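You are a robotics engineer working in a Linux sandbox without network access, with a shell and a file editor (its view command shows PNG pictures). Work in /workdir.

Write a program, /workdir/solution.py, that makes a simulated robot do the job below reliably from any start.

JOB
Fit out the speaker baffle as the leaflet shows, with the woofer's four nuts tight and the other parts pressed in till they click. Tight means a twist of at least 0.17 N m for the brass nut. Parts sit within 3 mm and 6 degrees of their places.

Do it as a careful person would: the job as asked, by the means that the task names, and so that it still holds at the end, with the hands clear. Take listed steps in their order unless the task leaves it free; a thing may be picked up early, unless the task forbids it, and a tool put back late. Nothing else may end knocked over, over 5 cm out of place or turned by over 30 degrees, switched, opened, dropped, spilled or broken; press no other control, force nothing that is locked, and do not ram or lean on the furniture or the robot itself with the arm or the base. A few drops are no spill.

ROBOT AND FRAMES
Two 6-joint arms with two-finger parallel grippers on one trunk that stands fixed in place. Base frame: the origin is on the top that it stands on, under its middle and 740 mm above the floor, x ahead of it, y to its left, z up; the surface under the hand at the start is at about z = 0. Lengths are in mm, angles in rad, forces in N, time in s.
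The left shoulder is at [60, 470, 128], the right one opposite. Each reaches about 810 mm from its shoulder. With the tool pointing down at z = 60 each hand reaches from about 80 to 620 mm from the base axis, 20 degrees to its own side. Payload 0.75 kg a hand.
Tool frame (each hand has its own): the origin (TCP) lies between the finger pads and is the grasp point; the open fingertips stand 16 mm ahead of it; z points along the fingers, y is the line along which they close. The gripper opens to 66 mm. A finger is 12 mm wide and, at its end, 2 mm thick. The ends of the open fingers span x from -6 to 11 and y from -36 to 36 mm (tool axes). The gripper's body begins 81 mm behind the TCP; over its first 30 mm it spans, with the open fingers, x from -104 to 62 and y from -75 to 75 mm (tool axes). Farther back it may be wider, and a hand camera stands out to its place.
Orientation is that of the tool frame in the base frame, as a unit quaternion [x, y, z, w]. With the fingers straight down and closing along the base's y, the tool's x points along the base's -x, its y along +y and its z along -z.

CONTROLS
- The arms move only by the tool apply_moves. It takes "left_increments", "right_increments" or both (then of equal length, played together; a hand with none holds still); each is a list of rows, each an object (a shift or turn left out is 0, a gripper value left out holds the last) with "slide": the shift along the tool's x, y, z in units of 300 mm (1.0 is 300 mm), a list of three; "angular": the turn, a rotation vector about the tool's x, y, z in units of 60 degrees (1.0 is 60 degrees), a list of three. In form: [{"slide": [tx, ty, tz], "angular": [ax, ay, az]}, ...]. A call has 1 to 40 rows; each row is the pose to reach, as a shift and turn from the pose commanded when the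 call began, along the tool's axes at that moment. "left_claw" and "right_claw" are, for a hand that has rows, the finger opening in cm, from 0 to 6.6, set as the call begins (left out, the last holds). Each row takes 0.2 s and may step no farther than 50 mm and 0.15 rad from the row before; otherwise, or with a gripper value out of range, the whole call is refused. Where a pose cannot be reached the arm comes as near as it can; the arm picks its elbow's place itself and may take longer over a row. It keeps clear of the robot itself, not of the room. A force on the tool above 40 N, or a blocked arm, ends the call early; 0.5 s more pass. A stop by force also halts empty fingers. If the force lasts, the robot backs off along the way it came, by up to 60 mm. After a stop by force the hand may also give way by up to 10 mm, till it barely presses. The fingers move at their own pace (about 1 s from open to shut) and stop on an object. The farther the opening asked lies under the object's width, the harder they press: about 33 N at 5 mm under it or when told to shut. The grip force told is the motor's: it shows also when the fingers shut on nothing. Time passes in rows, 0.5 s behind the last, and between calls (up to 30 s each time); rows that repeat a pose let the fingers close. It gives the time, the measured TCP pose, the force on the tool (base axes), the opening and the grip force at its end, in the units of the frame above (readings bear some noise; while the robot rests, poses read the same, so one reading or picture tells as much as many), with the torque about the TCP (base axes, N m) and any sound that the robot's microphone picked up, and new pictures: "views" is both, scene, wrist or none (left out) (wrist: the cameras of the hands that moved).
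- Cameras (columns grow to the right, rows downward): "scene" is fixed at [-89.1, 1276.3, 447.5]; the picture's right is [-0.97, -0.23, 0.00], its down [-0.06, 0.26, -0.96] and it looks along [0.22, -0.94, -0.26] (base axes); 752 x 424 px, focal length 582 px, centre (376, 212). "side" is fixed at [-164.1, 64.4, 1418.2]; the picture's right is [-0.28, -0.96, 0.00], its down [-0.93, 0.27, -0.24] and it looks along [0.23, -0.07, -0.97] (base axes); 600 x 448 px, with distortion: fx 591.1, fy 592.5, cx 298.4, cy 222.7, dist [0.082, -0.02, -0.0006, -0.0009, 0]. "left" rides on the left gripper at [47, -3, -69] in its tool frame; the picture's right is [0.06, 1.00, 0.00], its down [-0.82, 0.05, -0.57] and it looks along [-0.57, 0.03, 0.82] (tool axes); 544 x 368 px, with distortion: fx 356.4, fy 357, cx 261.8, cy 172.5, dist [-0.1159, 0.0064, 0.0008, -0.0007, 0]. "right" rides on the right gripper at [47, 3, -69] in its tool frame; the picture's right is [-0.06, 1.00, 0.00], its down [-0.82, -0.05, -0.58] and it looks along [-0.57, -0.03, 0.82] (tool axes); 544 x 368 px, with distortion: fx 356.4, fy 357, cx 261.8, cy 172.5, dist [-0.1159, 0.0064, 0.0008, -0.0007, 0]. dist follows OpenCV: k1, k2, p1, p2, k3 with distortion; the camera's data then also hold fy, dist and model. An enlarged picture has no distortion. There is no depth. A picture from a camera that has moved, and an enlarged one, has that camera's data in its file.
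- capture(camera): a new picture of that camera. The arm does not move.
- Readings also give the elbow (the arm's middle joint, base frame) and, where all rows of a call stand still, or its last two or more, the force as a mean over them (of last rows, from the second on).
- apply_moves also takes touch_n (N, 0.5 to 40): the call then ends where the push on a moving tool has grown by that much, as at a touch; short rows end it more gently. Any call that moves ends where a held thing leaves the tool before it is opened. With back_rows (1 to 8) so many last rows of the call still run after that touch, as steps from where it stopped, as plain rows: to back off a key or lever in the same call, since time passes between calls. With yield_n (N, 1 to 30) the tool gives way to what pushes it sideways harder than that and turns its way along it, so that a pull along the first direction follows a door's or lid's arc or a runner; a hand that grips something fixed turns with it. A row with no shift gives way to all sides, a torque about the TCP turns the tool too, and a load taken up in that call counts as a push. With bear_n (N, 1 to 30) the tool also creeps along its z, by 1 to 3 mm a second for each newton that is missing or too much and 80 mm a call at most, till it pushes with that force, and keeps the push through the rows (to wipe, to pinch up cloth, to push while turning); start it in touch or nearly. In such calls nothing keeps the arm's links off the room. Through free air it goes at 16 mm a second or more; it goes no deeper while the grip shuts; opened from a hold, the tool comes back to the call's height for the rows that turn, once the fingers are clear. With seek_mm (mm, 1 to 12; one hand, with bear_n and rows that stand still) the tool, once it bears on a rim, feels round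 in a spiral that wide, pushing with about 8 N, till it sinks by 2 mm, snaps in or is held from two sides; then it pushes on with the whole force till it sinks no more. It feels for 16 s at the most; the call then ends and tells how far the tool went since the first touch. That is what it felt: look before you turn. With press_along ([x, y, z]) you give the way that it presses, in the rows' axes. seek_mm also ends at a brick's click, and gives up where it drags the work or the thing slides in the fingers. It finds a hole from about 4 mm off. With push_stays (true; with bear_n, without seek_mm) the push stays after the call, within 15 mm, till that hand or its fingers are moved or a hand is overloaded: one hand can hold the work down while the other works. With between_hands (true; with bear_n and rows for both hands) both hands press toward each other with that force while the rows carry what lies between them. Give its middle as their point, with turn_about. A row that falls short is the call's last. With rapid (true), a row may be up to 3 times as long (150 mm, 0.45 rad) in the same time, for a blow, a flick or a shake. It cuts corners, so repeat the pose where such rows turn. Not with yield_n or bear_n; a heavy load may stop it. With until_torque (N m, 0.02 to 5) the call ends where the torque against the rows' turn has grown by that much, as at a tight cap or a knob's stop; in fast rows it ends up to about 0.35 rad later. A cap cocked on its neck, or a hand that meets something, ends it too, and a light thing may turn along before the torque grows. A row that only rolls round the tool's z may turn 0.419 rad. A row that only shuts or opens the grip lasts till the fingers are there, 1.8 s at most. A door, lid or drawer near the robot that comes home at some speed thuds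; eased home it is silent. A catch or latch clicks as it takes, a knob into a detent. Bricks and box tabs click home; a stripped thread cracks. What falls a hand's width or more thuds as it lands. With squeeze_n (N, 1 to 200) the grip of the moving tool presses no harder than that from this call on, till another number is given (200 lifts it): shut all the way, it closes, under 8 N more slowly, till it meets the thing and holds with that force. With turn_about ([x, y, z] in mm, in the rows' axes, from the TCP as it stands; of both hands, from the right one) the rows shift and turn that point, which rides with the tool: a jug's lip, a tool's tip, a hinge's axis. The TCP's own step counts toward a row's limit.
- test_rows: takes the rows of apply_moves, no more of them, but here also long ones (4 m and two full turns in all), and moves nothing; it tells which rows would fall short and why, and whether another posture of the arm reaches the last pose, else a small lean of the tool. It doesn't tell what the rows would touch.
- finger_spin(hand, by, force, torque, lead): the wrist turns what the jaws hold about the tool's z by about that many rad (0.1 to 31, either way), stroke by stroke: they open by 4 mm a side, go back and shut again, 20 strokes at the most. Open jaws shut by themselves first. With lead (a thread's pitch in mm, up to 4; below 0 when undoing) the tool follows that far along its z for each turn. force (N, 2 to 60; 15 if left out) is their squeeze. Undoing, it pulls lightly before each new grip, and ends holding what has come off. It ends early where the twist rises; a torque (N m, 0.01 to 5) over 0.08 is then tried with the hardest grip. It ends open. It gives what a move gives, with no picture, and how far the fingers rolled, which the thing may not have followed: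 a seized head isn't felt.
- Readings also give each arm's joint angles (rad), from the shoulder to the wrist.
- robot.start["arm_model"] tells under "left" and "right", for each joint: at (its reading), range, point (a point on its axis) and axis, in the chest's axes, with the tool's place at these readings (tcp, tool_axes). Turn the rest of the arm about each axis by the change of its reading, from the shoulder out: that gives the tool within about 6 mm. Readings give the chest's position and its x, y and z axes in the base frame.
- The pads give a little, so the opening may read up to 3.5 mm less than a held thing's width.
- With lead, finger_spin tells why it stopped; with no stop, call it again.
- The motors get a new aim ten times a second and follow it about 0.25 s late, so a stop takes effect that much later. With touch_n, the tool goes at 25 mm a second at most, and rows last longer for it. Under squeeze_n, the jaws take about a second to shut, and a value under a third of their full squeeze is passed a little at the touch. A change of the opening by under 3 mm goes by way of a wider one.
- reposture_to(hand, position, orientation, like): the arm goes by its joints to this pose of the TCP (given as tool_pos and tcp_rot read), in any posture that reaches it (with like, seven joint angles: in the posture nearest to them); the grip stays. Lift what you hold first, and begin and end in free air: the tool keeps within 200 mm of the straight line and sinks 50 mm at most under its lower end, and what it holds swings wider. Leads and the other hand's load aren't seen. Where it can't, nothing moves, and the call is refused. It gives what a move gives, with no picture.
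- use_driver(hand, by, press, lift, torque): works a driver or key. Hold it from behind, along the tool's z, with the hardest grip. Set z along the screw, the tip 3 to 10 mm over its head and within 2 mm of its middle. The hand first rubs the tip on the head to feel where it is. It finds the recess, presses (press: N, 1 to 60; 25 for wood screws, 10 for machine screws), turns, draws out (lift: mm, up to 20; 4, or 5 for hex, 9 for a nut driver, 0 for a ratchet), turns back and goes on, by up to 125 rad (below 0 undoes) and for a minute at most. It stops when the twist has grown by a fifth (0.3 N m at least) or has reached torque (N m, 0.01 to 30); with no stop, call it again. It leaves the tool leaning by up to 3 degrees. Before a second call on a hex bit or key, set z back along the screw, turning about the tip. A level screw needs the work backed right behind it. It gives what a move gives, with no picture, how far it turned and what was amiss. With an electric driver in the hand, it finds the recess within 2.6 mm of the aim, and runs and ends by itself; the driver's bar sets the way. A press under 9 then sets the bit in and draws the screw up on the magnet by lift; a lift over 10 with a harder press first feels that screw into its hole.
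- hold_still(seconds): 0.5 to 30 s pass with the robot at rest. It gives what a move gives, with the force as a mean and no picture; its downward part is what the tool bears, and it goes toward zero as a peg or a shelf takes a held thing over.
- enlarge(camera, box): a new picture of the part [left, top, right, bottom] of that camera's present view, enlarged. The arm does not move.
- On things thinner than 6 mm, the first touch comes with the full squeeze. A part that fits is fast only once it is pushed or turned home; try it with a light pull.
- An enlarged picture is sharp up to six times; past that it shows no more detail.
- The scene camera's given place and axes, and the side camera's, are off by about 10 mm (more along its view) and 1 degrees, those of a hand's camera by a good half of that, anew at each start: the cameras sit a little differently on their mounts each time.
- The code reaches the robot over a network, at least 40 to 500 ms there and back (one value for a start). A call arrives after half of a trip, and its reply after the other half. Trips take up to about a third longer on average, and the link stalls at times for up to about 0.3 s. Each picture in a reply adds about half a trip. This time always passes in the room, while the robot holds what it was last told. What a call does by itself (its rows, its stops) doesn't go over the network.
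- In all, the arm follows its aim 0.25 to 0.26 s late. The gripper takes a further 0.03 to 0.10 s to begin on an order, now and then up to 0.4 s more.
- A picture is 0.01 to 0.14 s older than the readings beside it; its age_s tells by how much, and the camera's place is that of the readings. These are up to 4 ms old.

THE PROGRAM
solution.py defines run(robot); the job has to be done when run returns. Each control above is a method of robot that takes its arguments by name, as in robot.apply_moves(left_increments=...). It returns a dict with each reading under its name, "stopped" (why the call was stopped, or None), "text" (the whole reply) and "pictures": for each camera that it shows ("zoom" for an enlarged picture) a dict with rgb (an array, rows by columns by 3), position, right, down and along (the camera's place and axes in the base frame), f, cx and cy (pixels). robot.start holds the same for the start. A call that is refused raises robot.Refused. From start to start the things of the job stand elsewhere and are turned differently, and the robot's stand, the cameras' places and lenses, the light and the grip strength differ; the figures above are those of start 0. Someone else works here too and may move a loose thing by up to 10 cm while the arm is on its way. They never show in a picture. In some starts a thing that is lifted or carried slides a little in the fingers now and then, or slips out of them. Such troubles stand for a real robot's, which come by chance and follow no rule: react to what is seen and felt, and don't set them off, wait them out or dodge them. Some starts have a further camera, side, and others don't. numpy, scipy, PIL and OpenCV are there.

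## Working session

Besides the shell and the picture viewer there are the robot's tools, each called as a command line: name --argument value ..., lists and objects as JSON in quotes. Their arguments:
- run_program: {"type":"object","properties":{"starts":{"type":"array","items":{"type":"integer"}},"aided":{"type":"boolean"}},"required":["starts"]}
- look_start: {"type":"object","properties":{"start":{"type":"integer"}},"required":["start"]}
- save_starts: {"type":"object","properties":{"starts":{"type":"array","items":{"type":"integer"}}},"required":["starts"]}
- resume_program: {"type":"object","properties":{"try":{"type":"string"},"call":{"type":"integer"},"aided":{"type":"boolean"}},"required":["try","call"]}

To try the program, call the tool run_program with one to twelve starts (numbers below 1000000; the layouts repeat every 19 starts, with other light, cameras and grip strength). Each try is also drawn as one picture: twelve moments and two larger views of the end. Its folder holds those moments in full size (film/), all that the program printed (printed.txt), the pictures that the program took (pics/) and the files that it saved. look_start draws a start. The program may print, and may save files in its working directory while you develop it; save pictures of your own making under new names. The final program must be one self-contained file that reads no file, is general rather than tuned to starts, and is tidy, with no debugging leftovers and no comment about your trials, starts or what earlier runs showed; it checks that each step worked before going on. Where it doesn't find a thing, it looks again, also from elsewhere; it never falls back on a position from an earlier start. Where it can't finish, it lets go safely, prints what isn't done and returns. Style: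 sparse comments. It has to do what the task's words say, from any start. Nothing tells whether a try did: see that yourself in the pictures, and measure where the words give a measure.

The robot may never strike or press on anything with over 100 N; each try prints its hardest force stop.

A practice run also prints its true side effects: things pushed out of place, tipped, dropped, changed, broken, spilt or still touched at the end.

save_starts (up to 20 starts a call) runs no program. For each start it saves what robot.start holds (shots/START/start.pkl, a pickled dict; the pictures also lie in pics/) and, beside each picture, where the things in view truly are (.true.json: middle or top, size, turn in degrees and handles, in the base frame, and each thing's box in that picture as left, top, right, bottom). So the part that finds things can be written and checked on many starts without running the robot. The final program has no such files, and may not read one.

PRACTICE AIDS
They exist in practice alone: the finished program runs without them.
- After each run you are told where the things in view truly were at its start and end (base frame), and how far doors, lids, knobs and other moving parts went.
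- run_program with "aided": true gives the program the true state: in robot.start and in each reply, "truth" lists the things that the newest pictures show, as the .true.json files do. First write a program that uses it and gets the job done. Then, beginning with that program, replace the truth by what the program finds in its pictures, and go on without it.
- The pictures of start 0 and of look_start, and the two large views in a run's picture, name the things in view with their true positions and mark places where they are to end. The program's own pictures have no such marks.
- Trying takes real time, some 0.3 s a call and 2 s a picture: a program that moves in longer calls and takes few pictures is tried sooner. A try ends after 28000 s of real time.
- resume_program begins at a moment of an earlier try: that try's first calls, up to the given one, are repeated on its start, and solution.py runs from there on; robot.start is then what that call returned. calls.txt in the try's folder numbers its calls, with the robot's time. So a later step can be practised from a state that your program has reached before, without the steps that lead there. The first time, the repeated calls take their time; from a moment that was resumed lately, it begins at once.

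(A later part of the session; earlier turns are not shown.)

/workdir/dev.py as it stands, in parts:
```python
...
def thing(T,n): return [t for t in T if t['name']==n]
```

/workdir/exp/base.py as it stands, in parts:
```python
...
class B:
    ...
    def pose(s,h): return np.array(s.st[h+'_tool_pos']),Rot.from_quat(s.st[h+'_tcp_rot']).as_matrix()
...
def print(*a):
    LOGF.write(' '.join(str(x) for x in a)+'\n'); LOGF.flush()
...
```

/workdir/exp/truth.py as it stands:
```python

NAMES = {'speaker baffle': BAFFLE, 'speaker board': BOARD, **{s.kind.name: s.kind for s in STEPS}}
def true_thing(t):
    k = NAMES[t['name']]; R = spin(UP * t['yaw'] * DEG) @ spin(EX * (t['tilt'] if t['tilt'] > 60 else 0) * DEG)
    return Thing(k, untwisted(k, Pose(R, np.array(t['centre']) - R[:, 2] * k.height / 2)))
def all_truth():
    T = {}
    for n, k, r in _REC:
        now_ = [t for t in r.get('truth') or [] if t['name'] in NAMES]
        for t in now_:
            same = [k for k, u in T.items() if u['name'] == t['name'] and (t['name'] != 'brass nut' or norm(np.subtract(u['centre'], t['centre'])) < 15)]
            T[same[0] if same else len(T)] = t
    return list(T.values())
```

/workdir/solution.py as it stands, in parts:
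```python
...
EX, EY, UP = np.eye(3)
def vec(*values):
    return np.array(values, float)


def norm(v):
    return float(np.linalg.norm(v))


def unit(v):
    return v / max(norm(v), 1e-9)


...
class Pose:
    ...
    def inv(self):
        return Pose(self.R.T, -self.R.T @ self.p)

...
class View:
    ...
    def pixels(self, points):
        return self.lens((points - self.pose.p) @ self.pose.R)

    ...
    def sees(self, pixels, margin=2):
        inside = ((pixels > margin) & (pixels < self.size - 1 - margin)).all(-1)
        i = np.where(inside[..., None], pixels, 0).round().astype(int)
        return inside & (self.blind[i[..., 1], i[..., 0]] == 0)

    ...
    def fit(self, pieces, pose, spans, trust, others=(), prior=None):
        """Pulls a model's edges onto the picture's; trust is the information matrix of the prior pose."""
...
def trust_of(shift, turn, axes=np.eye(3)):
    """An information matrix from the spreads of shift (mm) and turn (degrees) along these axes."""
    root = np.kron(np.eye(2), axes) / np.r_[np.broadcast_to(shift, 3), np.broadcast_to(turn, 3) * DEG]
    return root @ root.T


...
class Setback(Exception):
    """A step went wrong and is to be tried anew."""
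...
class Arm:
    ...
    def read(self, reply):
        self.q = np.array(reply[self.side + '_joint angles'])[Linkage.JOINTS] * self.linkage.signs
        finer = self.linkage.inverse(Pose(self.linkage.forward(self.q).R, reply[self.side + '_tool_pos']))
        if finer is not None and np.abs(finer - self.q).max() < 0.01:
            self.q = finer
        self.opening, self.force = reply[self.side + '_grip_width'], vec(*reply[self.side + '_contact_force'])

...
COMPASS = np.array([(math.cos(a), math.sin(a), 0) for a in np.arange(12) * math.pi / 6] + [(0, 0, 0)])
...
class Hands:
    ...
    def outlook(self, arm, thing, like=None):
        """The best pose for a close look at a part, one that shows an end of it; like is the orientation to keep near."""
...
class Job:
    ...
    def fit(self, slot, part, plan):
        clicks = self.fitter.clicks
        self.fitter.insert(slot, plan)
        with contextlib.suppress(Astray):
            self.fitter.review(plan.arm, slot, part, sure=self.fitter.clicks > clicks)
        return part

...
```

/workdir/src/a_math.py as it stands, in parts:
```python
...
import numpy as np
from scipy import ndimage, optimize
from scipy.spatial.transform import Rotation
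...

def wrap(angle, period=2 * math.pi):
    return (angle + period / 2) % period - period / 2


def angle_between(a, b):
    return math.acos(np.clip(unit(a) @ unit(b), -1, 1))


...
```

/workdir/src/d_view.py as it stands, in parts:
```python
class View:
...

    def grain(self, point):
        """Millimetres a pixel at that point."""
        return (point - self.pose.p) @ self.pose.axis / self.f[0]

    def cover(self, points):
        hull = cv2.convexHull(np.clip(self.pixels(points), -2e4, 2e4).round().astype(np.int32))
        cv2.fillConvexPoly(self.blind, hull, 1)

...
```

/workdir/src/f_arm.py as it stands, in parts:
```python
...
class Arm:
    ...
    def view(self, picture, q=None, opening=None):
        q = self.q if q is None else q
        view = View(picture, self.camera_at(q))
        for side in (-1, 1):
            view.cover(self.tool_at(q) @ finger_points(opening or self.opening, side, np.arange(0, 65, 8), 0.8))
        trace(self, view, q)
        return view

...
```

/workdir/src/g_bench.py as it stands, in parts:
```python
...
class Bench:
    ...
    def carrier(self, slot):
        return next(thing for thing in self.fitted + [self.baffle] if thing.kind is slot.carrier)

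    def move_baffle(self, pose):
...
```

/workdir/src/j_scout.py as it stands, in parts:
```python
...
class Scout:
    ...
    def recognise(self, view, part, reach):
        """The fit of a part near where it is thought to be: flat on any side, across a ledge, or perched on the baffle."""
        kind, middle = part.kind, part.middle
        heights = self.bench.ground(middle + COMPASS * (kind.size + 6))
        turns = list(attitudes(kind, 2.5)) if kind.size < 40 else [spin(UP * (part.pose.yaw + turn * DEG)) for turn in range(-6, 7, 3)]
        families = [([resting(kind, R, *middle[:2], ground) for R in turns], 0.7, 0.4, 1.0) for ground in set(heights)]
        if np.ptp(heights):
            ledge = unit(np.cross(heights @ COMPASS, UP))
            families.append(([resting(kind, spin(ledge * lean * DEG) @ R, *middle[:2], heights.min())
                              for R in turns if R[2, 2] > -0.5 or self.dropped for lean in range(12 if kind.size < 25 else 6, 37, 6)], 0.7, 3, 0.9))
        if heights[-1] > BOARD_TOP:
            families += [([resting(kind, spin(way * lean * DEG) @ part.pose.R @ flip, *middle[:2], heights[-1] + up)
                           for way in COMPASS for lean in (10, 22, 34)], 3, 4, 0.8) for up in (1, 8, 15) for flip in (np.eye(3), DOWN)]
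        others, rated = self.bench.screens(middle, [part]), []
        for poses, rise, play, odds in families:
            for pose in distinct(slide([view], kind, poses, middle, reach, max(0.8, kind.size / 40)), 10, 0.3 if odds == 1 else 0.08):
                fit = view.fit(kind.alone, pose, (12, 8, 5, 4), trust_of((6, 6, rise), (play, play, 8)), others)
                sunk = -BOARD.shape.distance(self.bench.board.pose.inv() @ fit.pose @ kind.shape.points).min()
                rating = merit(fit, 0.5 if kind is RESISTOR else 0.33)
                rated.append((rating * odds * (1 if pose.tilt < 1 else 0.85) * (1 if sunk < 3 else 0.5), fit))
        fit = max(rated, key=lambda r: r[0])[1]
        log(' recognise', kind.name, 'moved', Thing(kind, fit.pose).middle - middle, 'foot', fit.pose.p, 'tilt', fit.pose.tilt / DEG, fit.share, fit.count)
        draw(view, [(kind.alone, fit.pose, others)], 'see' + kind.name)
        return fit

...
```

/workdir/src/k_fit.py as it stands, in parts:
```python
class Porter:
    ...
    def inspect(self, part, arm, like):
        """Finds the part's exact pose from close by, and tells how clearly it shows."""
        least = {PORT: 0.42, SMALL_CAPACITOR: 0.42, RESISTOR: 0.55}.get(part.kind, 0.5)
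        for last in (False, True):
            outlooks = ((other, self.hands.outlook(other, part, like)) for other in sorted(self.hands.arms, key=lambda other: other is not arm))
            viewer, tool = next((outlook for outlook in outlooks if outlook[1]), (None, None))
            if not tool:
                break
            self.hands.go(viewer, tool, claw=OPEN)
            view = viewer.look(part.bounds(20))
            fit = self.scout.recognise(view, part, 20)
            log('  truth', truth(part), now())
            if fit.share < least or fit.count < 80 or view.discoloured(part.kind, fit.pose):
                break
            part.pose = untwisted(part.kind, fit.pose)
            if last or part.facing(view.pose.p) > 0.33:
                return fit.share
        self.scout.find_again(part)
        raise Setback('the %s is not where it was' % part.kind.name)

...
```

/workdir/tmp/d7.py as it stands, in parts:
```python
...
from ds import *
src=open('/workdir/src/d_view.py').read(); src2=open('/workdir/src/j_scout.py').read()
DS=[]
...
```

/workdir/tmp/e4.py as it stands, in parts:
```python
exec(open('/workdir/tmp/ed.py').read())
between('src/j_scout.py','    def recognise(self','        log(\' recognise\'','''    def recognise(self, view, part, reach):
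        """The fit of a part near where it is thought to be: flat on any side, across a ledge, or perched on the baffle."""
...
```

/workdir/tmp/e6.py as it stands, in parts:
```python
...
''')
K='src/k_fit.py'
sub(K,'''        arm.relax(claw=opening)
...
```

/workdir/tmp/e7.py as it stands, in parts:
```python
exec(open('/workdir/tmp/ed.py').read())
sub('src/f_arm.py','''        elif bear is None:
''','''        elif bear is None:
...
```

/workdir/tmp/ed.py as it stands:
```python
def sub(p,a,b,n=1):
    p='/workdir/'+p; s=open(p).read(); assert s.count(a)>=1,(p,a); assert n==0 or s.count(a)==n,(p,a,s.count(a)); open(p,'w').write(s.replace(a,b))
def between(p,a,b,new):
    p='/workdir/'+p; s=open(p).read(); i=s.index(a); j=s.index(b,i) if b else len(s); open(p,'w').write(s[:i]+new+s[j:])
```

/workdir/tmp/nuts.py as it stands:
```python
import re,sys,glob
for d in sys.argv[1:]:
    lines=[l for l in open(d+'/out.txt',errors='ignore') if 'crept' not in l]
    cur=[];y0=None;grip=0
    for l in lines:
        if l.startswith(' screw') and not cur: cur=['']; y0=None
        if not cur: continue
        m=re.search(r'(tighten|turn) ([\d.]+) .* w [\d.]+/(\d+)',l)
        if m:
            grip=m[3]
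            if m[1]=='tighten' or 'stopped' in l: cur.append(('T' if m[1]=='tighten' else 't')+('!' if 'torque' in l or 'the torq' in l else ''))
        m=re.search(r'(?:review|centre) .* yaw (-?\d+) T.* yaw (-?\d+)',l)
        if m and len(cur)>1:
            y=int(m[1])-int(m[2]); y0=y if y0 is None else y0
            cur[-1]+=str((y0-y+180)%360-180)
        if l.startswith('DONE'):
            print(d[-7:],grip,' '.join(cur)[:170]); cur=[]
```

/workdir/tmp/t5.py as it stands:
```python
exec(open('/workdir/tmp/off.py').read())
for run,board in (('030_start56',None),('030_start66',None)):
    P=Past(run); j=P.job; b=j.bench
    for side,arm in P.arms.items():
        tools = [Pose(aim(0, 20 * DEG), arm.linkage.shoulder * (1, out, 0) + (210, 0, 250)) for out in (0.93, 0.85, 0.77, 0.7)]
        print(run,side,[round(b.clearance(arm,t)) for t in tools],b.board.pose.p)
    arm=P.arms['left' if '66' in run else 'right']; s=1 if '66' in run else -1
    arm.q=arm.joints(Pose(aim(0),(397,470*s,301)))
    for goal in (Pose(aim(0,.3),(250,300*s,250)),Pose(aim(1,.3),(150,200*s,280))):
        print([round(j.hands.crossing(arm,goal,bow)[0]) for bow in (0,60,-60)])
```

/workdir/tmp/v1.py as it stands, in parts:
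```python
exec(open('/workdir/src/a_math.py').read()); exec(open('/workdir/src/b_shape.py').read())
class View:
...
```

run_program --starts '[85,66,47,94,77,78,83,91]' --aided true

```text
start 85: the program ran to its end; ended at 1454 s after 819 calls; force stops 0; side effects: none; picture: runs/032_start85/film.png
truly, at the start (base frame, mm): speaker baffle middle [385.0, -238.0, 29.0], turned -91.0 degrees; woofer middle [375.0, 45.0, 38.0], turned -86.0 degrees; brass nut middle [276.0, 71.0, 18.0], turned 119.0 degrees; brass nut middle [176.0, 188.0, 9.0], turned 65.0 degrees; brass nut middle [162.0, 93.0, 9.0], turned 136.0 degrees; brass nut middle [221.0, 109.0, 18.0], turned -120.0 degrees; tweeter middle [413.0, -515.0, 25.0], turned -90.0 degrees; port tube middle [350.0, -591.0, 42.0], turned 172.0 degrees; crossover board middle [342.0, -440.0, 22.0], turned -90.0 degrees; large coil middle [342.0, -510.0, 20.0], turned -90.0 degrees; small coil middle [107.0, -613.0, 9.0], turned -132.0 degrees; large capacitor middle [241.0, -642.0, 17.0], turned 7.0 degrees; small capacitor middle [294.0, -519.0, 22.0], turned 47.0 degrees; resistor middle [294.0, -588.0, 17.0], turned -40.0 degrees; red t-shirt middle [538.0, 268.0, 50.0]; speaker leaflet middle [614.0, -254.0, 133.0], turned -90.0 degrees
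truly, at the end (base frame, mm): speaker baffle middle [386.0, -237.0, 26.0], turned -90.0 degrees; woofer middle [388.0, -155.0, 59.0], turned 180.0 degrees; brass nut middle [335.0, -102.0, 44.0], turned 74.0 degrees; brass nut middle [441.0, -103.0, 39.0], turned 11.0 degrees; brass nut middle [334.0, -208.0, 44.0], turned 68.0 degrees; brass nut middle [440.0, -209.0, 39.0], turned 157.0 degrees; tweeter middle [374.0, -271.0, 36.0], turned -49.0 degrees; port tube middle [447.0, -280.0, 47.0], turned -92.0 degrees; crossover board middle [386.0, -356.0, 43.0], turned -90.0 degrees; large coil middle [450.0, -357.0, 50.0], turned -61.0 degrees; small coil middle [404.0, -357.0, 50.0], turned -43.0 degrees; large capacitor middle [368.0, -356.0, 59.0], turned 67.0 degrees; small capacitor middle [339.0, -356.0, 57.0], turned 73.0 degrees; resistor middle [311.0, -356.0, 52.0], turned 90.0 degrees; speaker board middle [330.0, -220.0, 5.0], turned -90.0 degrees; red t-shirt middle [538.0, 268.0, 50.0]
The baffle is fitted out.

start 66: the program ran to its end; ended at 1640 s after 884 calls; force stops 0; side effects: none; picture: runs/032_start66/film.png
truly, at the start (base frame, mm): speaker baffle middle [385.0, -238.0, 29.0], turned -91.0 degrees; woofer middle [375.0, 45.0, 38.0], turned -86.0 degrees; brass nut middle [276.0, 71.0, 18.0], turned 119.0 degrees; brass nut middle [176.0, 188.0, 9.0], turned 65.0 degrees; brass nut middle [162.0, 93.0, 9.0], turned 136.0 degrees; brass nut middle [221.0, 109.0, 18.0], turned -120.0 degrees; tweeter middle [413.0, -515.0, 25.0], turned -90.0 degrees; port tube middle [350.0, -591.0, 42.0], turned 172.0 degrees; crossover board middle [342.0, -440.0, 22.0], turned -90.0 degrees; large coil middle [342.0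, -510.0, 20.0], turned -90.0 degrees; small coil middle [107.0, -613.0, 9.0], turned -132.0 degrees; large capacitor middle [241.0, -642.0, 17.0], turned 7.0 degrees; small capacitor middle [294.0, -519.0, 22.0], turned 47.0 degrees; resistor middle [294.0, -588.0, 17.0], turned -40.0 degrees; red t-shirt middle [538.0, 268.0, 50.0]; laundry tub middle [535.0, 273.0, 40.0], turned -90.0 degrees
truly, at the end (base frame, mm): speaker baffle middle [387.0, -237.0, 26.0], turned -90.0 degrees; woofer middle [388.0, -155.0, 59.0], turned -180.0 degrees; brass nut middle [334.0, -102.0, 44.0], turned 58.0 degrees; brass nut middle [440.0, -102.0, 39.0], turned 4.0 degrees; brass nut middle [334.0, -208.0, 44.0], turned 81.0 degrees; brass nut middle [440.0, -208.0, 39.0], turned 166.0 degrees; tweeter middle [375.0, -271.0, 36.0], turned -52.0 degrees; port tube middle [448.0, -279.0, 46.0], turned -92.0 degrees; crossover board middle [387.0, -356.0, 43.0], turned -90.0 degrees; large coil middle [452.0, -356.0, 50.0], turned -60.0 degrees; small coil middle [406.0, -356.0, 50.0], turned -34.0 degrees; large capacitor middle [369.0, -356.0, 59.0], turned 67.0 degrees; small capacitor middle [340.0, -356.0, 56.0], turned 73.0 degrees; resistor middle [313.0, -356.0, 52.0], turned 90.0 degrees; speaker board middle [330.0, -220.0, 5.0], turned -90.0 degrees; red t-shirt middle [538.0, 268.0, 50.0]
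The baffle is fitted out.

start 47: the program ran to its end; ended at 1643 s after 871 calls; force stops 0; side effects: none; picture: runs/032_start47/film.png
truly, at the start (base frame, mm): speaker baffle middle [385.0, -238.0, 29.0], turned -91.0 degrees; woofer middle [375.0, 45.0, 38.0], turned -86.0 degrees; brass nut middle [276.0, 71.0, 18.0], turned 119.0 degrees; brass nut middle [176.0, 188.0, 9.0], turned 65.0 degrees; brass nut middle [162.0, 93.0, 9.0], turned 136.0 degrees; brass nut middle [221.0, 109.0, 18.0], turned -120.0 degrees; tweeter middle [413.0, -515.0, 25.0], turned -90.0 degrees; port tube middle [350.0, -591.0, 42.0], turned 172.0 degrees; crossover board middle [342.0, -440.0, 22.0], turned -90.0 degrees; large coil middle [342.0, -510.0, 20.0], turned -90.0 degrees; small coil middle [107.0, -613.0, 9.0], turned -132.0 degrees; large capacitor middle [241.0, -642.0, 17.0], turned 7.0 degrees; small capacitor middle [294.0, -519.0, 22.0], turned 47.0 degrees; resistor middle [294.0, -588.0, 17.0], turned -40.0 degrees; speaker board middle [330.0, -220.0, 5.0], turned -90.0 degrees; red t-shirt middle [538.0, 268.0, 50.0]
truly, at the end (base frame, mm): speaker baffle middle [388.0, -236.0, 26.0], turned -91.0 degrees; woofer middle [390.0, -154.0, 59.0], turned -91.0 degrees; brass nut middle [337.0, -101.0, 44.0], turned 75.0 degrees; brass nut middle [443.0, -102.0, 39.0], turned -2.0 degrees; brass nut middle [336.0, -207.0, 44.0], turned 61.0 degrees; brass nut middle [442.0, -208.0, 39.0], turned -176.0 degrees; tweeter middle [376.0, -270.0, 36.0], turned 4.0 degrees; port tube middle [448.0, -279.0, 46.0], turned -100.0 degrees; crossover board middle [387.0, -355.0, 43.0], turned -91.0 degrees; large coil middle [452.0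, -356.0, 50.0], turned -64.0 degrees; small coil middle [406.0, -355.0, 50.0], turned -32.0 degrees; large capacitor middle [369.0, -355.0, 59.0], turned 71.0 degrees; small capacitor middle [340.0, -355.0, 57.0], turned 81.0 degrees; resistor middle [313.0, -354.0, 53.0], turned 90.0 degrees; speaker board middle [330.0, -220.0, 5.0], turned -90.0 degrees; red t-shirt middle [538.0, 268.0, 50.0]
The baffle is fitted out.

start 94: the program ran to its end; ended at 1274 s after 821 calls; force stops 0; side effects: none; picture: runs/032_start94/film.png
truly, at the start (base frame, mm): speaker baffle middle [265.0, 230.0, 29.0], turned -90.0 degrees; woofer middle [325.0, 495.0, 38.0], turned -86.0 degrees; brass nut middle [124.0, 600.0, 9.0], turned -128.0 degrees; brass nut middle [247.0, 633.0, 9.0], turned -77.0 degrees; brass nut middle [317.0, 596.0, 18.0], turned -172.0 degrees; brass nut middle [48.0, 644.0, 9.0], turned 10.0 degrees; tweeter middle [255.0, -227.0, 16.0], turned 90.0 degrees; port tube middle [173.0, -231.0, 18.0], turned -180.0 degrees; crossover board middle [292.0, 10.0, 22.0], turned -90.0 degrees; large coil middle [292.0, -60.0, 20.0], turned -90.0 degrees; small coil middle [180.0, -106.0, 18.0], turned -166.0 degrees; large capacitor middle [245.0, -118.0, 26.0], turned -90.0 degrees; small capacitor middle [383.0, 62.0, 22.0], turned 165.0 degrees; resistor middle [108.0, 275.0, 8.0], turned -71.0 degrees; speaker board middle [280.0, 230.0, 5.0], turned -90.0 degrees; speaker leaflet middle [560.0, 203.0, 133.0], turned -87.0 degrees
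truly, at the end (base frame, mm): speaker baffle middle [262.0, 231.0, 29.0], turned -90.0 degrees; woofer middle [263.0, 312.0, 62.0], turned -90.0 degrees; brass nut middle [315.0, 366.0, 44.0], turned 117.0 degrees; brass nut middle [315.0, 260.0, 44.0], turned 163.0 degrees; brass nut middle [209.0, 366.0, 44.0], turned -122.0 degrees; brass nut middle [209.0, 260.0, 44.0], turned -162.0 degrees; tweeter middle [250.0, 197.0, 39.0], turned 80.0 degrees; port tube middle [322.0, 189.0, 52.0], turned 35.0 degrees; crossover board middle [262.0, 112.0, 46.0], turned -90.0 degrees; large coil middle [326.0, 112.0, 56.0], turned -70.0 degrees; small coil middle [280.0, 112.0, 54.0], turned -142.0 degrees; large capacitor middle [243.0, 112.0, 62.0], turned -43.0 degrees; small capacitor middle [214.0, 112.0, 58.0], turned -167.0 degrees; resistor middle [187.0, 112.0, 52.0], turned -90.0 degrees; speaker board middle [280.0, 230.0, 5.0], turned -90.0 degrees; blue t-shirt middle [495.0, -264.0, 60.0]
The baffle is fitted out.

start 77: the program ran to its end; ended at 1198 s after 780 calls; force stops 0; side effects: none; picture: runs/032_start77/film.png
truly, at the start (base frame, mm): speaker baffle middle [315.0, 30.0, 29.0], turned -90.0 degrees; woofer middle [375.0, 295.0, 38.0], turned -86.0 degrees; brass nut middle [477.0, 150.0, 11.0], turned -87.0 degrees; brass nut middle [196.0, 389.0, 10.0], turned -9.0 degrees; brass nut middle [316.0, 465.0, 9.0], turned -83.0 degrees; brass nut middle [288.0, 390.0, 18.0], turned -157.0 degrees; tweeter middle [413.0, -265.0, 25.0], turned -90.0 degrees; port tube middle [393.0, -338.0, 42.0], turned -83.0 degrees; crossover board middle [342.0, -190.0, 22.0], turned -90.0 degrees; large coil middle [342.0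, -260.0, 20.0], turned -90.0 degrees; small coil middle [273.0, -368.0, 9.0], turned -169.0 degrees; large capacitor middle [237.0, -440.0, 17.0], turned 165.0 degrees; small capacitor middle [166.0, -366.0, 13.0], turned -60.0 degrees; resistor middle [182.0, -324.0, 6.0], turned -66.0 degrees; blue t-shirt middle [545.0, -464.0, 60.0]; speaker board middle [330.0, 30.0, 5.0], turned -90.0 degrees
truly, at the end (base frame, mm): speaker baffle middle [313.0, 32.0, 29.0], turned -90.0 degrees; woofer middle [313.0, 114.0, 62.0], turned -90.0 degrees; brass nut middle [260.0, 167.0, 44.0], turned 50.0 degrees; brass nut middle [260.0, 61.0, 44.0], turned -62.0 degrees; brass nut middle [366.0, 167.0, 44.0], turned -152.0 degrees; brass nut middle [366.0, 61.0, 44.0], turned 146.0 degrees; tweeter middle [301.0, -2.0, 39.0], turned -56.0 degrees; port tube middle [373.0, -10.0, 52.0], turned 58.0 degrees; crossover board middle [313.0, -87.0, 46.0], turned -90.0 degrees; large coil middle [377.0, -87.0, 56.0], turned -74.0 degrees; small coil middle [331.0, -87.0, 54.0], turned 151.0 degrees; large capacitor middle [294.0, -87.0, 62.0], turned -166.0 degrees; small capacitor middle [265.0, -87.0, 58.0], turned -70.0 degrees; resistor middle [238.0, -87.0, 52.0], turned -90.0 degrees; red t-shirt middle [538.0, 518.0, 50.0]; blue t-shirt middle [545.0, -464.0, 60.0]
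The baffle is fitted out.

start 78: the program ran to its end; ended at 1346 s after 811 calls; force stops 0; side effects: none; picture: runs/032_start78/film.png
truly, at the start (base frame, mm): speaker baffle middle [265.0, 30.0, 29.0], turned -90.0 degrees; woofer middle [325.0, 295.0, 38.0], turned -86.0 degrees; brass nut middle [128.0, 54.0, 9.0], turned 87.0 degrees; brass nut middle [269.0, 431.0, 9.0], turned -26.0 degrees; brass nut middle [84.0, 348.0, 9.0], turned 20.0 degrees; brass nut middle [230.0, 386.0, 18.0], turned -118.0 degrees; tweeter middle [363.0, -265.0, 25.0], turned -90.0 degrees; port tube middle [315.0, -325.0, 42.0], turned -90.0 degrees; crossover board middle [292.0, -190.0, 22.0], turned -90.0 degrees; large coil middle [238.0, -364.0, 16.0], turned 42.0 degrees; small coil middle [253.0, -257.0, 18.0], turned -128.0 degrees; large capacitor middle [435.0, -135.0, 11.0], turned 91.0 degrees; small capacitor middle [10.0, -306.0, 13.0], turned 118.0 degrees; resistor middle [162.0, -369.0, 6.0], turned -152.0 degrees; speaker board middle [280.0, 30.0, 5.0], turned -90.0 degrees; blue t-shirt middle [495.0, -464.0, 60.0]
truly, at the end (base frame, mm): speaker baffle middle [261.0, 33.0, 29.0], turned -91.0 degrees; woofer middle [263.0, 115.0, 62.0], turned -91.0 degrees; brass nut middle [210.0, 169.0, 44.0], turned 94.0 degrees; brass nut middle [316.0, 167.0, 44.0], turned 41.0 degrees; brass nut middle [209.0, 63.0, 44.0], turned 1.0 degrees; brass nut middle [315.0, 61.0, 44.0], turned 170.0 degrees; tweeter middle [249.0, -1.0, 39.0], turned -62.0 degrees; port tube middle [321.0, -10.0, 52.0], turned -119.0 degrees; crossover board middle [260.0, -86.0, 46.0], turned -91.0 degrees; large coil middle [324.0, -87.0, 56.0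], turned 13.0 degrees; small coil middle [278.0, -86.0, 54.0], turned -134.0 degrees; large capacitor middle [240.0, -86.0, 62.0], turned -26.0 degrees; small capacitor middle [212.0, -85.0, 58.0], turned 42.0 degrees; resistor middle [185.0, -85.0, 52.0], turned -91.0 degrees; blue t-shirt middle [495.0, -464.0, 60.0]; red t-shirt middle [488.0, 518.0, 50.0]
The baffle is fitted out.

start 83: the program ran to its end; ended at 1654 s after 824 calls; force stops 0; side effects: none; picture: runs/032_start83/film.png
truly, at the start (base frame, mm): speaker baffle middle [315.0, -20.0, 29.0], turned -90.0 degrees; woofer middle [375.0, 245.0, 38.0], turned -86.0 degrees; brass nut middle [467.0, 30.0, 9.0], turned 39.0 degrees; brass nut middle [172.0, 261.0, 9.0], turned -127.0 degrees; brass nut middle [146.0, 317.0, 9.0], turned -111.0 degrees; brass nut middle [312.0, 389.0, 9.0], turned -134.0 degrees; tweeter middle [413.0, -315.0, 25.0], turned -90.0 degrees; port tube middle [224.0, -477.0, 18.0], turned -172.0 degrees; crossover board middle [342.0, -240.0, 22.0], turned -90.0 degrees; large coil middle [338.0, -351.0, 20.0], turned -123.0 degrees; small coil middle [287.0, -414.0, 13.0], turned -167.0 degrees; large capacitor middle [399.0, -383.0, 26.0], turned 17.0 degrees; small capacitor middle [213.0, -355.0, 22.0], turned 162.0 degrees; resistor middle [165.0, -126.0, 8.0], turned -161.0 degrees; red t-shirt middle [538.0, 468.0, 50.0]; laundry tub middle [535.0, 473.0, 40.0], turned -90.0 degrees
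truly, at the end (base frame, mm): speaker baffle middle [310.0, -17.0, 29.0], turned -89.0 degrees; woofer middle [309.0, 65.0, 62.0], turned -89.0 degrees; brass nut middle [363.0, 14.0, 44.0], turned -81.0 degrees; brass nut middle [254.0, 117.0, 44.0], turned -157.0 degrees; brass nut middle [257.0, 11.0, 44.0], turned -154.0 degrees; brass nut middle [360.0, 119.0, 44.0], turned -73.0 degrees; tweeter middle [299.0, -51.0, 39.0], turned -43.0 degrees; port tube middle [371.0, -57.0, 52.0], turned -168.0 degrees; crossover board middle [313.0, -136.0, 46.0], turned -89.0 degrees; large coil middle [377.0, -134.0, 56.0], turned -91.0 degrees; small coil middle [331.0, -135.0, 54.0], turned -44.0 degrees; large capacitor middle [294.0, -136.0, 62.0], turned -47.0 degrees; small capacitor middle [265.0, -137.0, 58.0], turned 151.0 degrees; resistor middle [238.0, -137.0, 52.0], turned -89.0 degrees; blue t-shirt middle [545.0, -514.0, 60.0]; red t-shirt middle [538.0, 468.0, 50.0]
The baffle is fitted out.

start 91: the program ran to its end; ended at 1498 s after 778 calls; force stops 0; side effects: none; picture: runs/032_start91/film.png
truly, at the start (base frame, mm): speaker baffle middle [315.0, -220.0, 29.0], turned -90.0 degrees; woofer middle [346.0, 86.0, 38.0], turned -2.0 degrees; brass nut middle [452.0, -65.0, 18.0], turned 116.0 degrees; brass nut middle [219.0, 92.0, 18.0], turned -170.0 degrees; brass nut middle [278.0, 249.0, 9.0], turned 98.0 degrees; brass nut middle [128.0, 115.0, 9.0], turned 157.0 degrees; tweeter middle [462.0, -331.0, 23.0], turned -12.0 degrees; port tube middle [305.0, -618.0, 33.0], turned 11.0 degrees; crossover board middle [342.0, -440.0, 22.0], turned -90.0 degrees; large coil middle [344.0, -530.0, 20.0], turned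 -145.0 degrees; small coil middle [278.0, -505.0, 18.0], turned -90.0 degrees; large capacitor middle [216.0, -628.0, 17.0], turned -10.0 degrees; small capacitor middle [474.0, -417.0, 8.0], turned -84.0 degrees; resistor middle [161.0, -600.0, 8.0], turned 101.0 degrees; red t-shirt middle [538.0, 268.0, 50.0]; laundry tub middle [535.0, 273.0, 40.0], turned -90.0 degrees
truly, at the end (base frame, mm): speaker baffle middle [317.0, -219.0, 29.0], turned -90.0 degrees; woofer middle [318.0, -137.0, 62.0], turned 0.0 degrees; brass nut middle [370.0, -190.0, 44.0], turned 104.0 degrees; brass nut middle [265.0, -84.0, 44.0], turned 147.0 degrees; brass nut middle [371.0, -84.0, 44.0], turned 29.0 degrees; brass nut middle [264.0, -190.0, 44.0], turned 81.0 degrees; tweeter middle [305.0, -253.0, 39.0], turned -161.0 degrees; port tube middle [377.0, -261.0, 52.0], turned 80.0 degrees; crossover board middle [317.0, -338.0, 46.0], turned -90.0 degrees; large coil middle [381.0, -338.0, 56.0], turned -111.0 degrees; small coil middle [335.0, -338.0, 54.0], turned -58.0 degrees; large capacitor middle [298.0, -338.0, 62.0], turned 73.0 degrees; small capacitor middle [269.0, -338.0, 58.0], turned 19.0 degrees; resistor middle [242.0, -338.0, 52.0], turned -91.0 degrees; speaker board middle [330.0, -220.0, 5.0], turned -90.0 degrees; red t-shirt middle [538.0, 268.0, 50.0]
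The baffle is fitted out.
```

```bash
cd /workdir; grep -a "SETBACK\|DROPPED\|LOST\|REFUSED\|sought" runs/032_*/out.txt | sed 's/runs\/032_start//; s/\/out.txt//' | cut -c1-170; grep -a "DONE large cap" runs/032_*/out.txt | cut -c10-90; python3 tmp/nuts.py runs/032_* | cut -c1-200 | head -50
```

```text
47:SETBACK the right hand was stopped 341.50 stopped in row 9 (right hand): the held thing left the tool;=
47: DROPPED woofer [391.6 -79.2 113.2]
47:SETBACK the woofer is not where it was 375.30 
47:SETBACK the right hand was stopped 1205.60 stopped in row 9 (right hand): the held thing left the tool;=
47: DROPPED tweeter [ 408.1 -410.5   71.2]
47:SETBACK the tweeter is not where it was 1234.10 
66:SETBACK the woofer has moved 269.60 
66:SETBACK the woofer is not where it was 317.40 
78:SETBACK the small coil is not where it was 1034.00 
85:SETBACK the crossover board is not where it was 1085.70 
94:SETBACK the brass nut is not where it was 216.00 
94:SETBACK the resistor sits askew in the fingers 1125.70 
start47/out.txt:DONE large capacitor clicks 8 1638.80
start66/out.txt:DONE large capacitor clicks 8 1635.20
start77/out.txt:DONE large capacitor clicks 8 1193.80
start78/out.txt:DONE large capacitor clicks 8 1340.70
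start83/out.txt:DONE large capacitor clicks 8 1648.50
start85/out.txt:DONE large capacitor clicks 8 1449.20
start91/out.txt:DONE large capacitor clicks 8 1494.00
start94/out.txt:DONE large capacitor clicks 8 1269.30
start47 32  t!0 T!5 T!
start47 33  t!0 T!10 T!
start47 33  t!0 T!9 T!
start47 33  t!0 T!2 T!
start66 25  t!0 T t!4 T!5 T t!6 T t!8 T!
start66 25  t!0 T t!1 T2 t!3 T!
start66 25  t!0 T t!13 T t!14 T t!15 T!
start66 25  t!0 T t!9 T!10 T!
start77 33  t!0 T!11 T!
start77 33  t!0 T!9 T!
start77 33  t!0 T!16 T!
start77 33  t!0 T!12 T!
start78 33  t!0 T!0 T!
start78 33  t!0 T!10 T!
start78 34  t!0 T!1 T!
start78 33  t!0 T!10 T!
start83 22  t!0 T!7 T!
start83 22  t!0 T t!6 T7 t!2 T!
start83 22  t!0 T t!8 T!9 T!
start83 22  t!0 T5 t!6 T!6 T!
start85 33  t!0 T!13 T!
start85 33  t!0 T t!14 T!15 T!
start85 33  t!0 T!4 T!
start85 33  t!0 T!9 T!
start91 27  t!0 T t!19 T!19 T!
start91 27  t!0 T!3 T!
start91 27  t!0 T!14 T!
start91 28  t!0 T!7 T!
start94 34  t!0 T!3 T!
start94 33  t!0 T!6 T!
start94 33  t!0 T!1 T!
start94 33  t!0 T!11 T!
```

View /workdir/runs/032_start66/film.png

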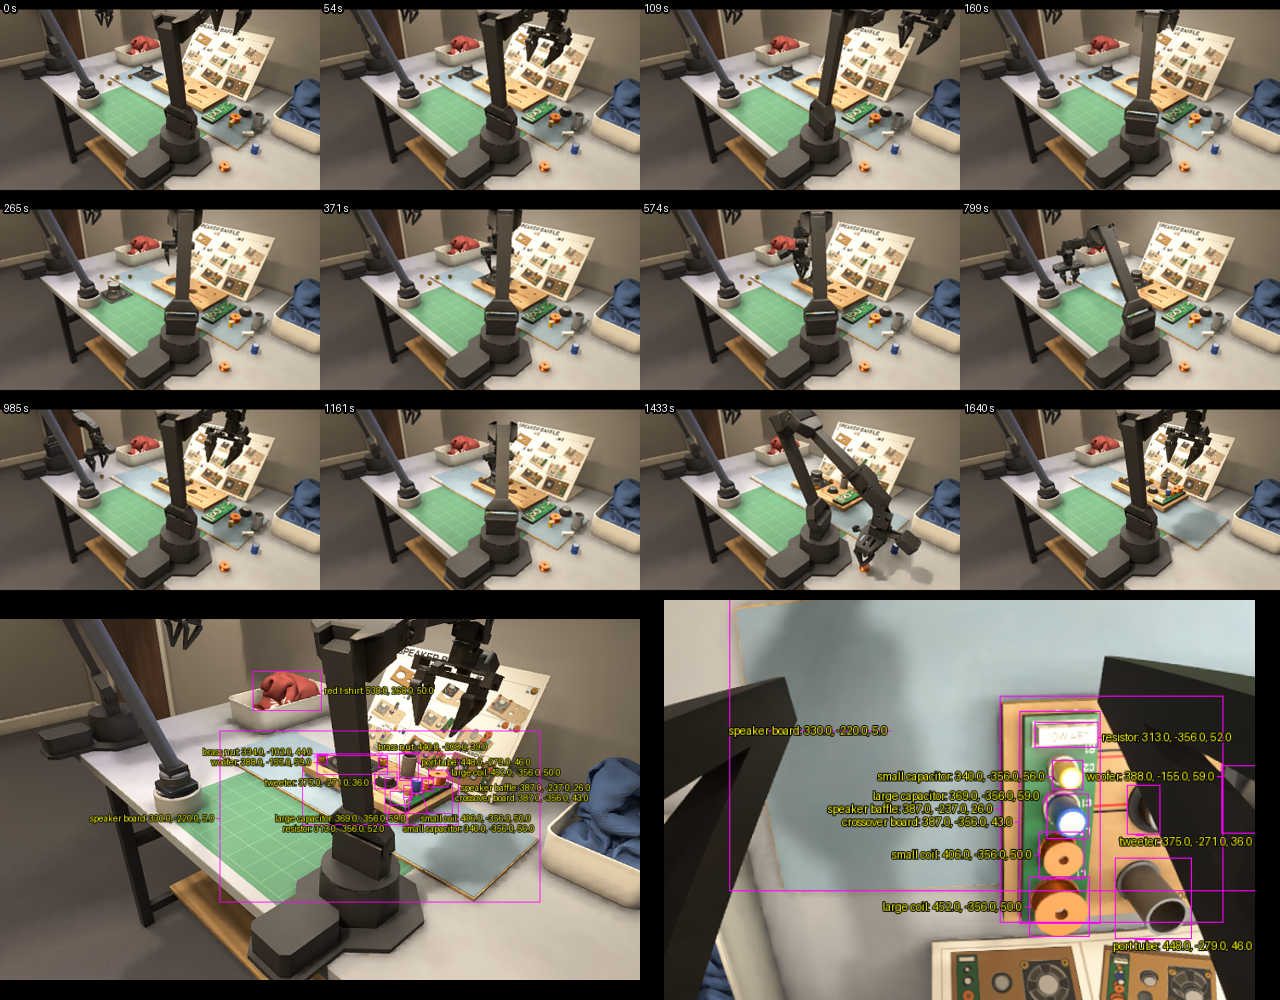

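```bash
cd /workdir; cp -r src /tmp/src_bak13; cat > final.sh <<'E'
#!/bin/bash
cd /workdir && cat src/*.py | grep -vE '^\s*(log|draw|trace)\(' > solution.py && python3 -m py_compile solution.py && wc solution.py
E
chmod +x final.sh; ./final.sh; grep -nE "\b(log|draw|trace|truth|felt|now|last_text|survey_report)\(" solution.py | grep -v "np.log" ; python3 -m pyflakes solution.py 2>&1 | head; cat > tmp/lint.py <<'E'
import ast,collections,builtins,re
s=open('/workdir/solution.py').read(); t=ast.parse(s)
words=collections.Counter(re.findall(r'[A-Za-z_]\w*',s))
for n in ast.walk(t):
    if isinstance(n,(ast.FunctionDef,ast.ClassDef)) and words[n.name]<2 and not n.name.startswith('__'): print('unused def',n.name)
    if isinstance(n,ast.FunctionDef):
        st={x.id for x in ast.walk(n) if isinstance(x,ast.Name) and isinstance(x.ctx,ast.Store)}|{a.arg for a in n.args.args}
        ld={x.id for x in ast.walk(n) if isinstance(x,ast.Name) and isinstance(x.ctx,ast.Load)}
        u=st-ld-{'_','self'}
        if u: print('unused local',n.name,u)
allst={x.id for x in ast.walk(t) if isinstance(x,ast.Name) and isinstance(x.ctx,ast.Store)}|{a.arg for a in ast.walk(t) if isinstance(a,ast.arg)}|{n.name for n in ast.walk(t) if isinstance(n,(ast.FunctionDef,ast.ClassDef))}|{(a.asname or a.name) for a in ast.walk(t) if isinstance(a,ast.alias)}|{h.name for h in ast.walk(t) if isinstance(h,ast.ExceptHandler)}
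print('undefined',{x.id for x in ast.walk(t) if isinstance(x,ast.Name) and isinstance(x.ctx,ast.Load)}-allst-set(dir(builtins)))
print('single',[w for w,c in words.items() if c==1 and (w in allst)])
ast_attr=collections.Counter((x.attr,type(x.ctx).__name__) for x in ast.walk(t) if isinstance(x,ast.Attribute))
print('attrs never read',[a for a,c in ast_attr if c=='Store' and (a,'Load') not in ast_attr])
for h in ast.walk(t):
    if isinstance(h,ast.ExceptHandler) and h.name and not any(isinstance(x,ast.Name) and x.id==h.name for x in ast.walk(h)): print('unused exc',h.name,h.lineno)
print('max len',max(map(len,s.split('\n'))),sum(len(l)>140 for l in s.split('\n')))
E
python3 tmp/lint.py; grep -n "#" solution.py | cut -c1-190; cat src/b_shape.py src/c_kin.py
```

```text
  2056  13258 105269 solution.py
python3.13: No module named pyflakes
unused def wrap
unused def grain
undefined set()
single ['ndimage', 'wrap', '__matmul__', 'grain']
attrs never read []
max len 148 3
431:# Mixes of log red, green and blue in which a part stands out from the bench.
534:# What carries a part, its place on that, and how far above the place it meets its hole, post or stud.
626:    # Errors: base shift (3), joint offsets (6), sag of elbow and wrist, camera shift (3) and turn (3).
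860:                # The joints give aslant, so the way that the tool has sunk under their strain is set straight.
1286:        room = rooms.min() - min(rooms[0] - 5, 0)  # A hand may always leave a narrow place.
1742:    # The fingers' opening and the point for pressing a part in with the fingertips, where that is not its top with shut fingers.
1744:    # A part that is held up higher over its place than this stands on the rim.
1767:        rise = 0.15 if slot.kind is NUT else 1  # A corner of the baffle tells too little of its height.
1932:            # A weak grip slips round the seated nut short of the full twist, and draws it up over several strokes.


def corner_gap(a, b):
    """The distance from a corner, from the distances beyond its two faces."""
    return np.hypot(np.maximum(a, 0), np.maximum(b, 0)) + np.minimum(np.maximum(a, b), 0)


class Shape:
    """A thing's edges and the solids that hide them, in its own frame (z up, foot at z = 0)."""

    def __init__(self):
        self.points, self.tangents = np.zeros((0, 3)), np.zeros((0, 3))
        self.barrels, self.rods, self.blocks = [], [], []

    def edge(self, points, tangents):
        self.points = np.vstack([self.points, points])
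        self.tangents = np.vstack([self.tangents, np.broadcast_to(tangents, np.shape(points))])
        return self

    def line(self, a, b, pitch=3.0):
        a, b = np.array(a, float), np.array(b, float)
        n = max(2, round(norm(b - a) / pitch))
        return self.edge(a + np.outer((np.arange(n) + 0.5) / n, b - a), unit(b - a))

    def ring(self, r, z, at=(0, 0), pitch=3.0):
        a = np.linspace(0, 2 * math.pi, max(8, round(2 * math.pi * r / pitch)), endpoint=False)
        c, s = np.cos(a), np.sin(a)
        return self.edge(np.c_[at[0] + r * c, at[1] + r * s, z + 0 * a], np.c_[-s, c, 0 * a])

    def frame(self, half, z, at=(0, 0), pitch=3.0):
        corners = [(at[0] + i * half[0], at[1] + j * half[1], z) for i, j in ((1, 1), (-1, 1), (-1, -1), (1, -1))]
        for a, b in zip(corners, corners[1:] + corners[:1]):
            self.line(a, b, pitch)
        return self

    def rod(self, r, z0, z1, at=(0, 0), rims=(0, 1), pitch=3.0):
        self.rods.append((*at, r, z0, z1))
        self.barrels.append((*at, r, z0, z1, pitch))
        for end in rims:
            self.ring(r, (z0, z1)[end], at, pitch)
        return self

    def block(self, half, z0, z1, at=(0, 0), rims=(0, 1), pitch=3.0):
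        self.blocks.append((at[0] - half[0], at[1] - half[1], z0, at[0] + half[0], at[1] + half[1], z1))
        for end in rims:
            self.frame(half, (z0, z1)[end], at, pitch)
        if z1 - z0 > 10:
            for i, j in itertools.product((-1, 1), repeat=2):
                x, y = at[0] + i * half[0], at[1] + j * half[1]
                self.line((x, y, z0 + 1), (x, y, z1 - 1), pitch)
        return self

    def outline(self, eye):
        """Edge points and tangents that an eye at this place sees."""
        points, tangents = [self.points], [self.tangents]
        for x, y, r, z0, z1, pitch in self.barrels:
            d = math.hypot(eye[0] - x, eye[1] - y)
            n = int((z1 - z0) / pitch)
            if n and d > r and math.sqrt(d * d - r * r) > 0.2 * abs(eye[2] - z1):
                z = z0 + (np.arange(n) + 0.5) / n * (z1 - z0)
                for side in (-1, 1):
                    a = math.atan2(eye[1] - y, eye[0] - x) + side * math.acos(r / d)
                    points.append(np.c_[np.full(n, x + r * math.cos(a)), np.full(n, y + r * math.sin(a)), z])
                    tangents.append(np.tile(UP, (n, 1)))
        points, tangents = np.vstack(points), np.vstack(tangents)
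        seen = ~self.hides(points, eye, -0.15)
        return points[seen], tangents[seen]

    def hides(self, points, eye, margin):
        """Which points lie behind the solids, grown by the margin."""
        ray = eye - points
        ray = np.where(np.abs(ray) < 1e-6, 1e-6, ray)
        hidden = np.zeros(len(points), bool)
        if self.rods:
            x, y, r, z0, z1 = np.array(self.rods).T[:, :, None]
            dx, dy = points[:, 0] - x, points[:, 1] - y
            a = ray[:, 0] ** 2 + ray[:, 1] ** 2
            mid = -(dx * ray[:, 0] + dy * ray[:, 1]) / a
            half = np.sqrt(np.maximum(mid ** 2 - (dx ** 2 + dy ** 2 - (r + margin) ** 2) / a, 0))
            s0, s1 = (z0 - margin - points[:, 2]) / ray[:, 2], (z1 + margin - points[:, 2]) / ray[:, 2]
            enter = np.maximum(np.maximum(mid - half, np.minimum(s0, s1)), 0)
            hidden |= (enter < np.minimum(np.minimum(mid + half, np.maximum(s0, s1)), 1)).any(0)
        for box in self.blocks:
            s0, s1 = (np.array(box[:3]) - margin - points) / ray, (np.array(box[3:]) + margin - points) / ray
            hidden |= np.maximum(np.minimum(s0, s1).max(1), 0) < np.minimum(np.maximum(s0, s1).min(1), 1)
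        return hidden

    def distance(self, points):
        """Each point's distance from the solids, negative inside."""
        x0, y0, z0, x1, y1, z1, r = np.array([(x, y, z0, x, y, z1, r) for x, y, r, z0, z1 in self.rods]
                                             + [(*box, 0) for box in self.blocks]).T[:, :, None]
        x, y, z = points.T
        level = corner_gap(np.maximum(x0 - x, x - x1), np.maximum(y0 - y, y - y1)) - r
        return corner_gap(level, np.maximum(z0 - z, z - z1)).min(0)


class Linkage:
    """One arm's kinematics: waist, shoulder, elbow, forearm roll, wrist pitch, wrist roll."""

    JOINTS = [0, 1, 3, 4, 5, 6]

    def __init__(self, model, chest):
        points = np.array(model['point']) + chest
        self.shoulder = points[1]
        self.upper = norm(points[3] - points[1])
        self.fore = norm(points[5] - points[3])
        self.hand = norm(np.add(model['tcp'], chest) - points[5])
        self.crank = angle_between(points[3] - points[1], UP) * np.sign(model['at'][1] + 0.2) - model['at'][1]
        mirror = np.sign(model['axis'][0][2])
        self.signs = vec(mirror, 1, 1, mirror, 1, mirror)
        self.limits = np.sort(np.array(model['range'])[self.JOINTS] * self.signs[:, None], axis=1)

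    def links(self, q):
        """Elbow, wrist, the joints' axes and the tool's pose."""
        waist = spin(UP * q[0])
        elbow = self.shoulder + waist @ vec(math.sin(q[1] + self.crank), 0, math.cos(q[1] + self.crank)) * self.upper
        fore = waist @ spin(EY * (q[1] + q[2]))
        wrist = elbow + fore[:, 2] * self.fore
        rolled = fore @ spin(UP * q[3])
        R = rolled @ spin(EY * q[4]) @ spin(UP * q[5])
        axes = np.array([UP, waist[:, 1], waist[:, 1], fore[:, 2], rolled[:, 1], R[:, 2]])
        return elbow, wrist, axes, Pose(R, wrist + R[:, 2] * self.hand)

    def forward(self, q):
        return self.links(q)[3]

    def inverse(self, tool, margin=0.0):
        """Joint angles, elbow up, or None where the pose is out of reach."""
        d = tool.p - tool.axis * self.hand - self.shoulder
        span = norm(d)
        if not abs(self.upper - self.fore) < span < self.upper + self.fore:
            return None
        q = np.zeros(6)
        q[0] = math.atan2(d[1], d[0])
        inner = math.acos((self.upper ** 2 + span ** 2 - self.fore ** 2) / (2 * self.upper * span))
        q[1] = angle_between(d, UP) - inner - self.crank
        q[2] = math.acos((span ** 2 - self.upper ** 2 - self.fore ** 2) / (2 * self.upper * self.fore)) + self.crank
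        M = (spin(UP * q[0]) @ spin(EY * (q[1] + q[2]))).T @ tool.R
        q[3:] = math.atan2(M[1, 2], M[0, 2]), math.acos(np.clip(M[2, 2], -1, 1)), math.atan2(M[2, 1], -M[2, 0])
        inside = (q >= self.limits[:, 0] + margin).all() and (q <= self.limits[:, 1] - margin).all()
        return q if inside else None
```

```bash
cd /workdir; cat > tmp/e.py <<'E'
exec(open('/workdir/tmp/ed.py').read())
between('src/a_math.py','def wrap(','def angle_between','')
sub('src/a_math.py','from scipy import ndimage, optimize','from scipy import optimize')
between('src/d_view.py','    def grain(','    def cover(','')
sub('src/g_bench.py',"""        return next(thing for thing in self.fitted + [self.baffle] if thing.kind is slot.carrier)
""","""        for thing in self.fitted + [self.baffle]:
            if thing.kind is slot.carrier:
                return thing
        raise Setback('the %s is not in its place' % slot.carrier.name)
""")
E
python3 tmp/e.py; ./final.sh; awk 'length>138 {print NR": "length": "$0}' solution.py; grep -n "wrap(\|grain(" exp/dev_*.py exp/truth.py
```

```text
  2051  13233 105119 solution.py
921: 139:         self.trust[11:, 11:] = trust + lever.T @ np.linalg.inv(np.linalg.inv(fit.info + trust) + np.linalg.inv(trust_of(0.4, 0.3))) @ lever
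1502: 143:         views = sorted(views, key=lambda view: norm((view.pose.p - point) * (1.6, 1.6, 1)) / (view.sees(view.pixels(cage)).mean() + 0.01) ** 2)
1526: 148:                               for R in turns if R[2, 2] > -0.5 or self.dropped for lean in range(12 if kind.size < 25 else 6, 37, 6)], 0.7, 3, 0.9))
1621: 144:             outlooks = ((other, self.hands.outlook(other, part, like)) for other in sorted(self.hands.arms, key=lambda other: other is not arm))
1763: 139:         rough = view.fit(bench.assembly, bench.baffle.pose, spans, trust_of(vec(2.5, 2.5, rise) * play, vec(0.3, 0.3, 0.7) * play), others)
```

```bash
cd /workdir; cat > tmp/e.py <<'E'
exec(open('/workdir/tmp/ed.py').read())
sub('src/f_arm.py',"""        self.trust[11:, 11:] = trust + lever.T @ np.linalg.inv(np.linalg.inv(fit.info + trust) + np.linalg.inv(trust_of(0.4, 0.3))) @ lever
""","""        spread = np.linalg.inv(fit.info + trust) + np.linalg.inv(trust_of(0.4, 0.3))
        self.trust[11:, 11:] = trust + lever.T @ np.linalg.inv(spread) @ lever
""")
sub('src/j_scout.py',"""        views = sorted(views, key=lambda view: norm((view.pose.p - point) * (1.6, 1.6, 1)) / (view.sees(view.pixels(cage)).mean() + 0.01) ** 2)
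        views = [view for view in views[:3] if view.sees(view.pixels(cage)).mean() > 0.6]
""","""        shown = {view: view.sees(view.pixels(cage)).mean() for view in views}
        views = sorted(views, key=lambda view: norm((view.pose.p - point) * (1.6, 1.6, 1)) / (shown[view] + 0.01) ** 2)
        views = [view for view in views[:3] if shown[view] > 0.6]
""")
sub('src/j_scout.py',"""            ledge = unit(np.cross(heights @ COMPASS, UP))
""","""            ledge, leans = unit(np.cross(heights @ COMPASS, UP)), range(12 if kind.size < 25 else 6, 37, 6)
""")
sub('src/j_scout.py',"for lean in range(12 if kind.size < 25 else 6, 37, 6)], 0.7","for lean in leans], 0.7")
sub('src/k_fit.py',"""        for last in (False, True):
            outlooks = ((other, self.hands.outlook(other, part, like)) for other in sorted(self.hands.arms, key=lambda other: other is not arm))
""","""        viewers = sorted(self.hands.arms, key=lambda other: other is not arm)
        for last in (False, True):
            outlooks = ((viewer, self.hands.outlook(viewer, part, like)) for viewer in viewers)
""")
sub('src/k_fit.py',"""        rough = view.fit(bench.assembly, bench.baffle.pose, spans, trust_of(vec(2.5, 2.5, rise) * play, vec(0.3, 0.3, 0.7) * play), others)
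""","""        trust = trust_of(vec(2.5, 2.5, rise) * play, vec(0.3, 0.3, 0.7) * play)
        rough = view.fit(bench.assembly, bench.baffle.pose, spans, trust, others)
""")
E
python3 tmp/e.py; ./final.sh; python3 tmp/lint.py; python3 tmp/t5.py | tail -2; cp -r src /tmp/src_bak14; cp solution.py /tmp/final_v1.py; md5sum solution.py
```

```text
  2055  13252 105238 solution.py
undefined set()
single ['__matmul__']
attrs never read []
max len 138 0
[5, 5, 5]
[5, 5, 5]
bb05ad7fbc3630ac9a543eb1a2f72342  solution.py
```

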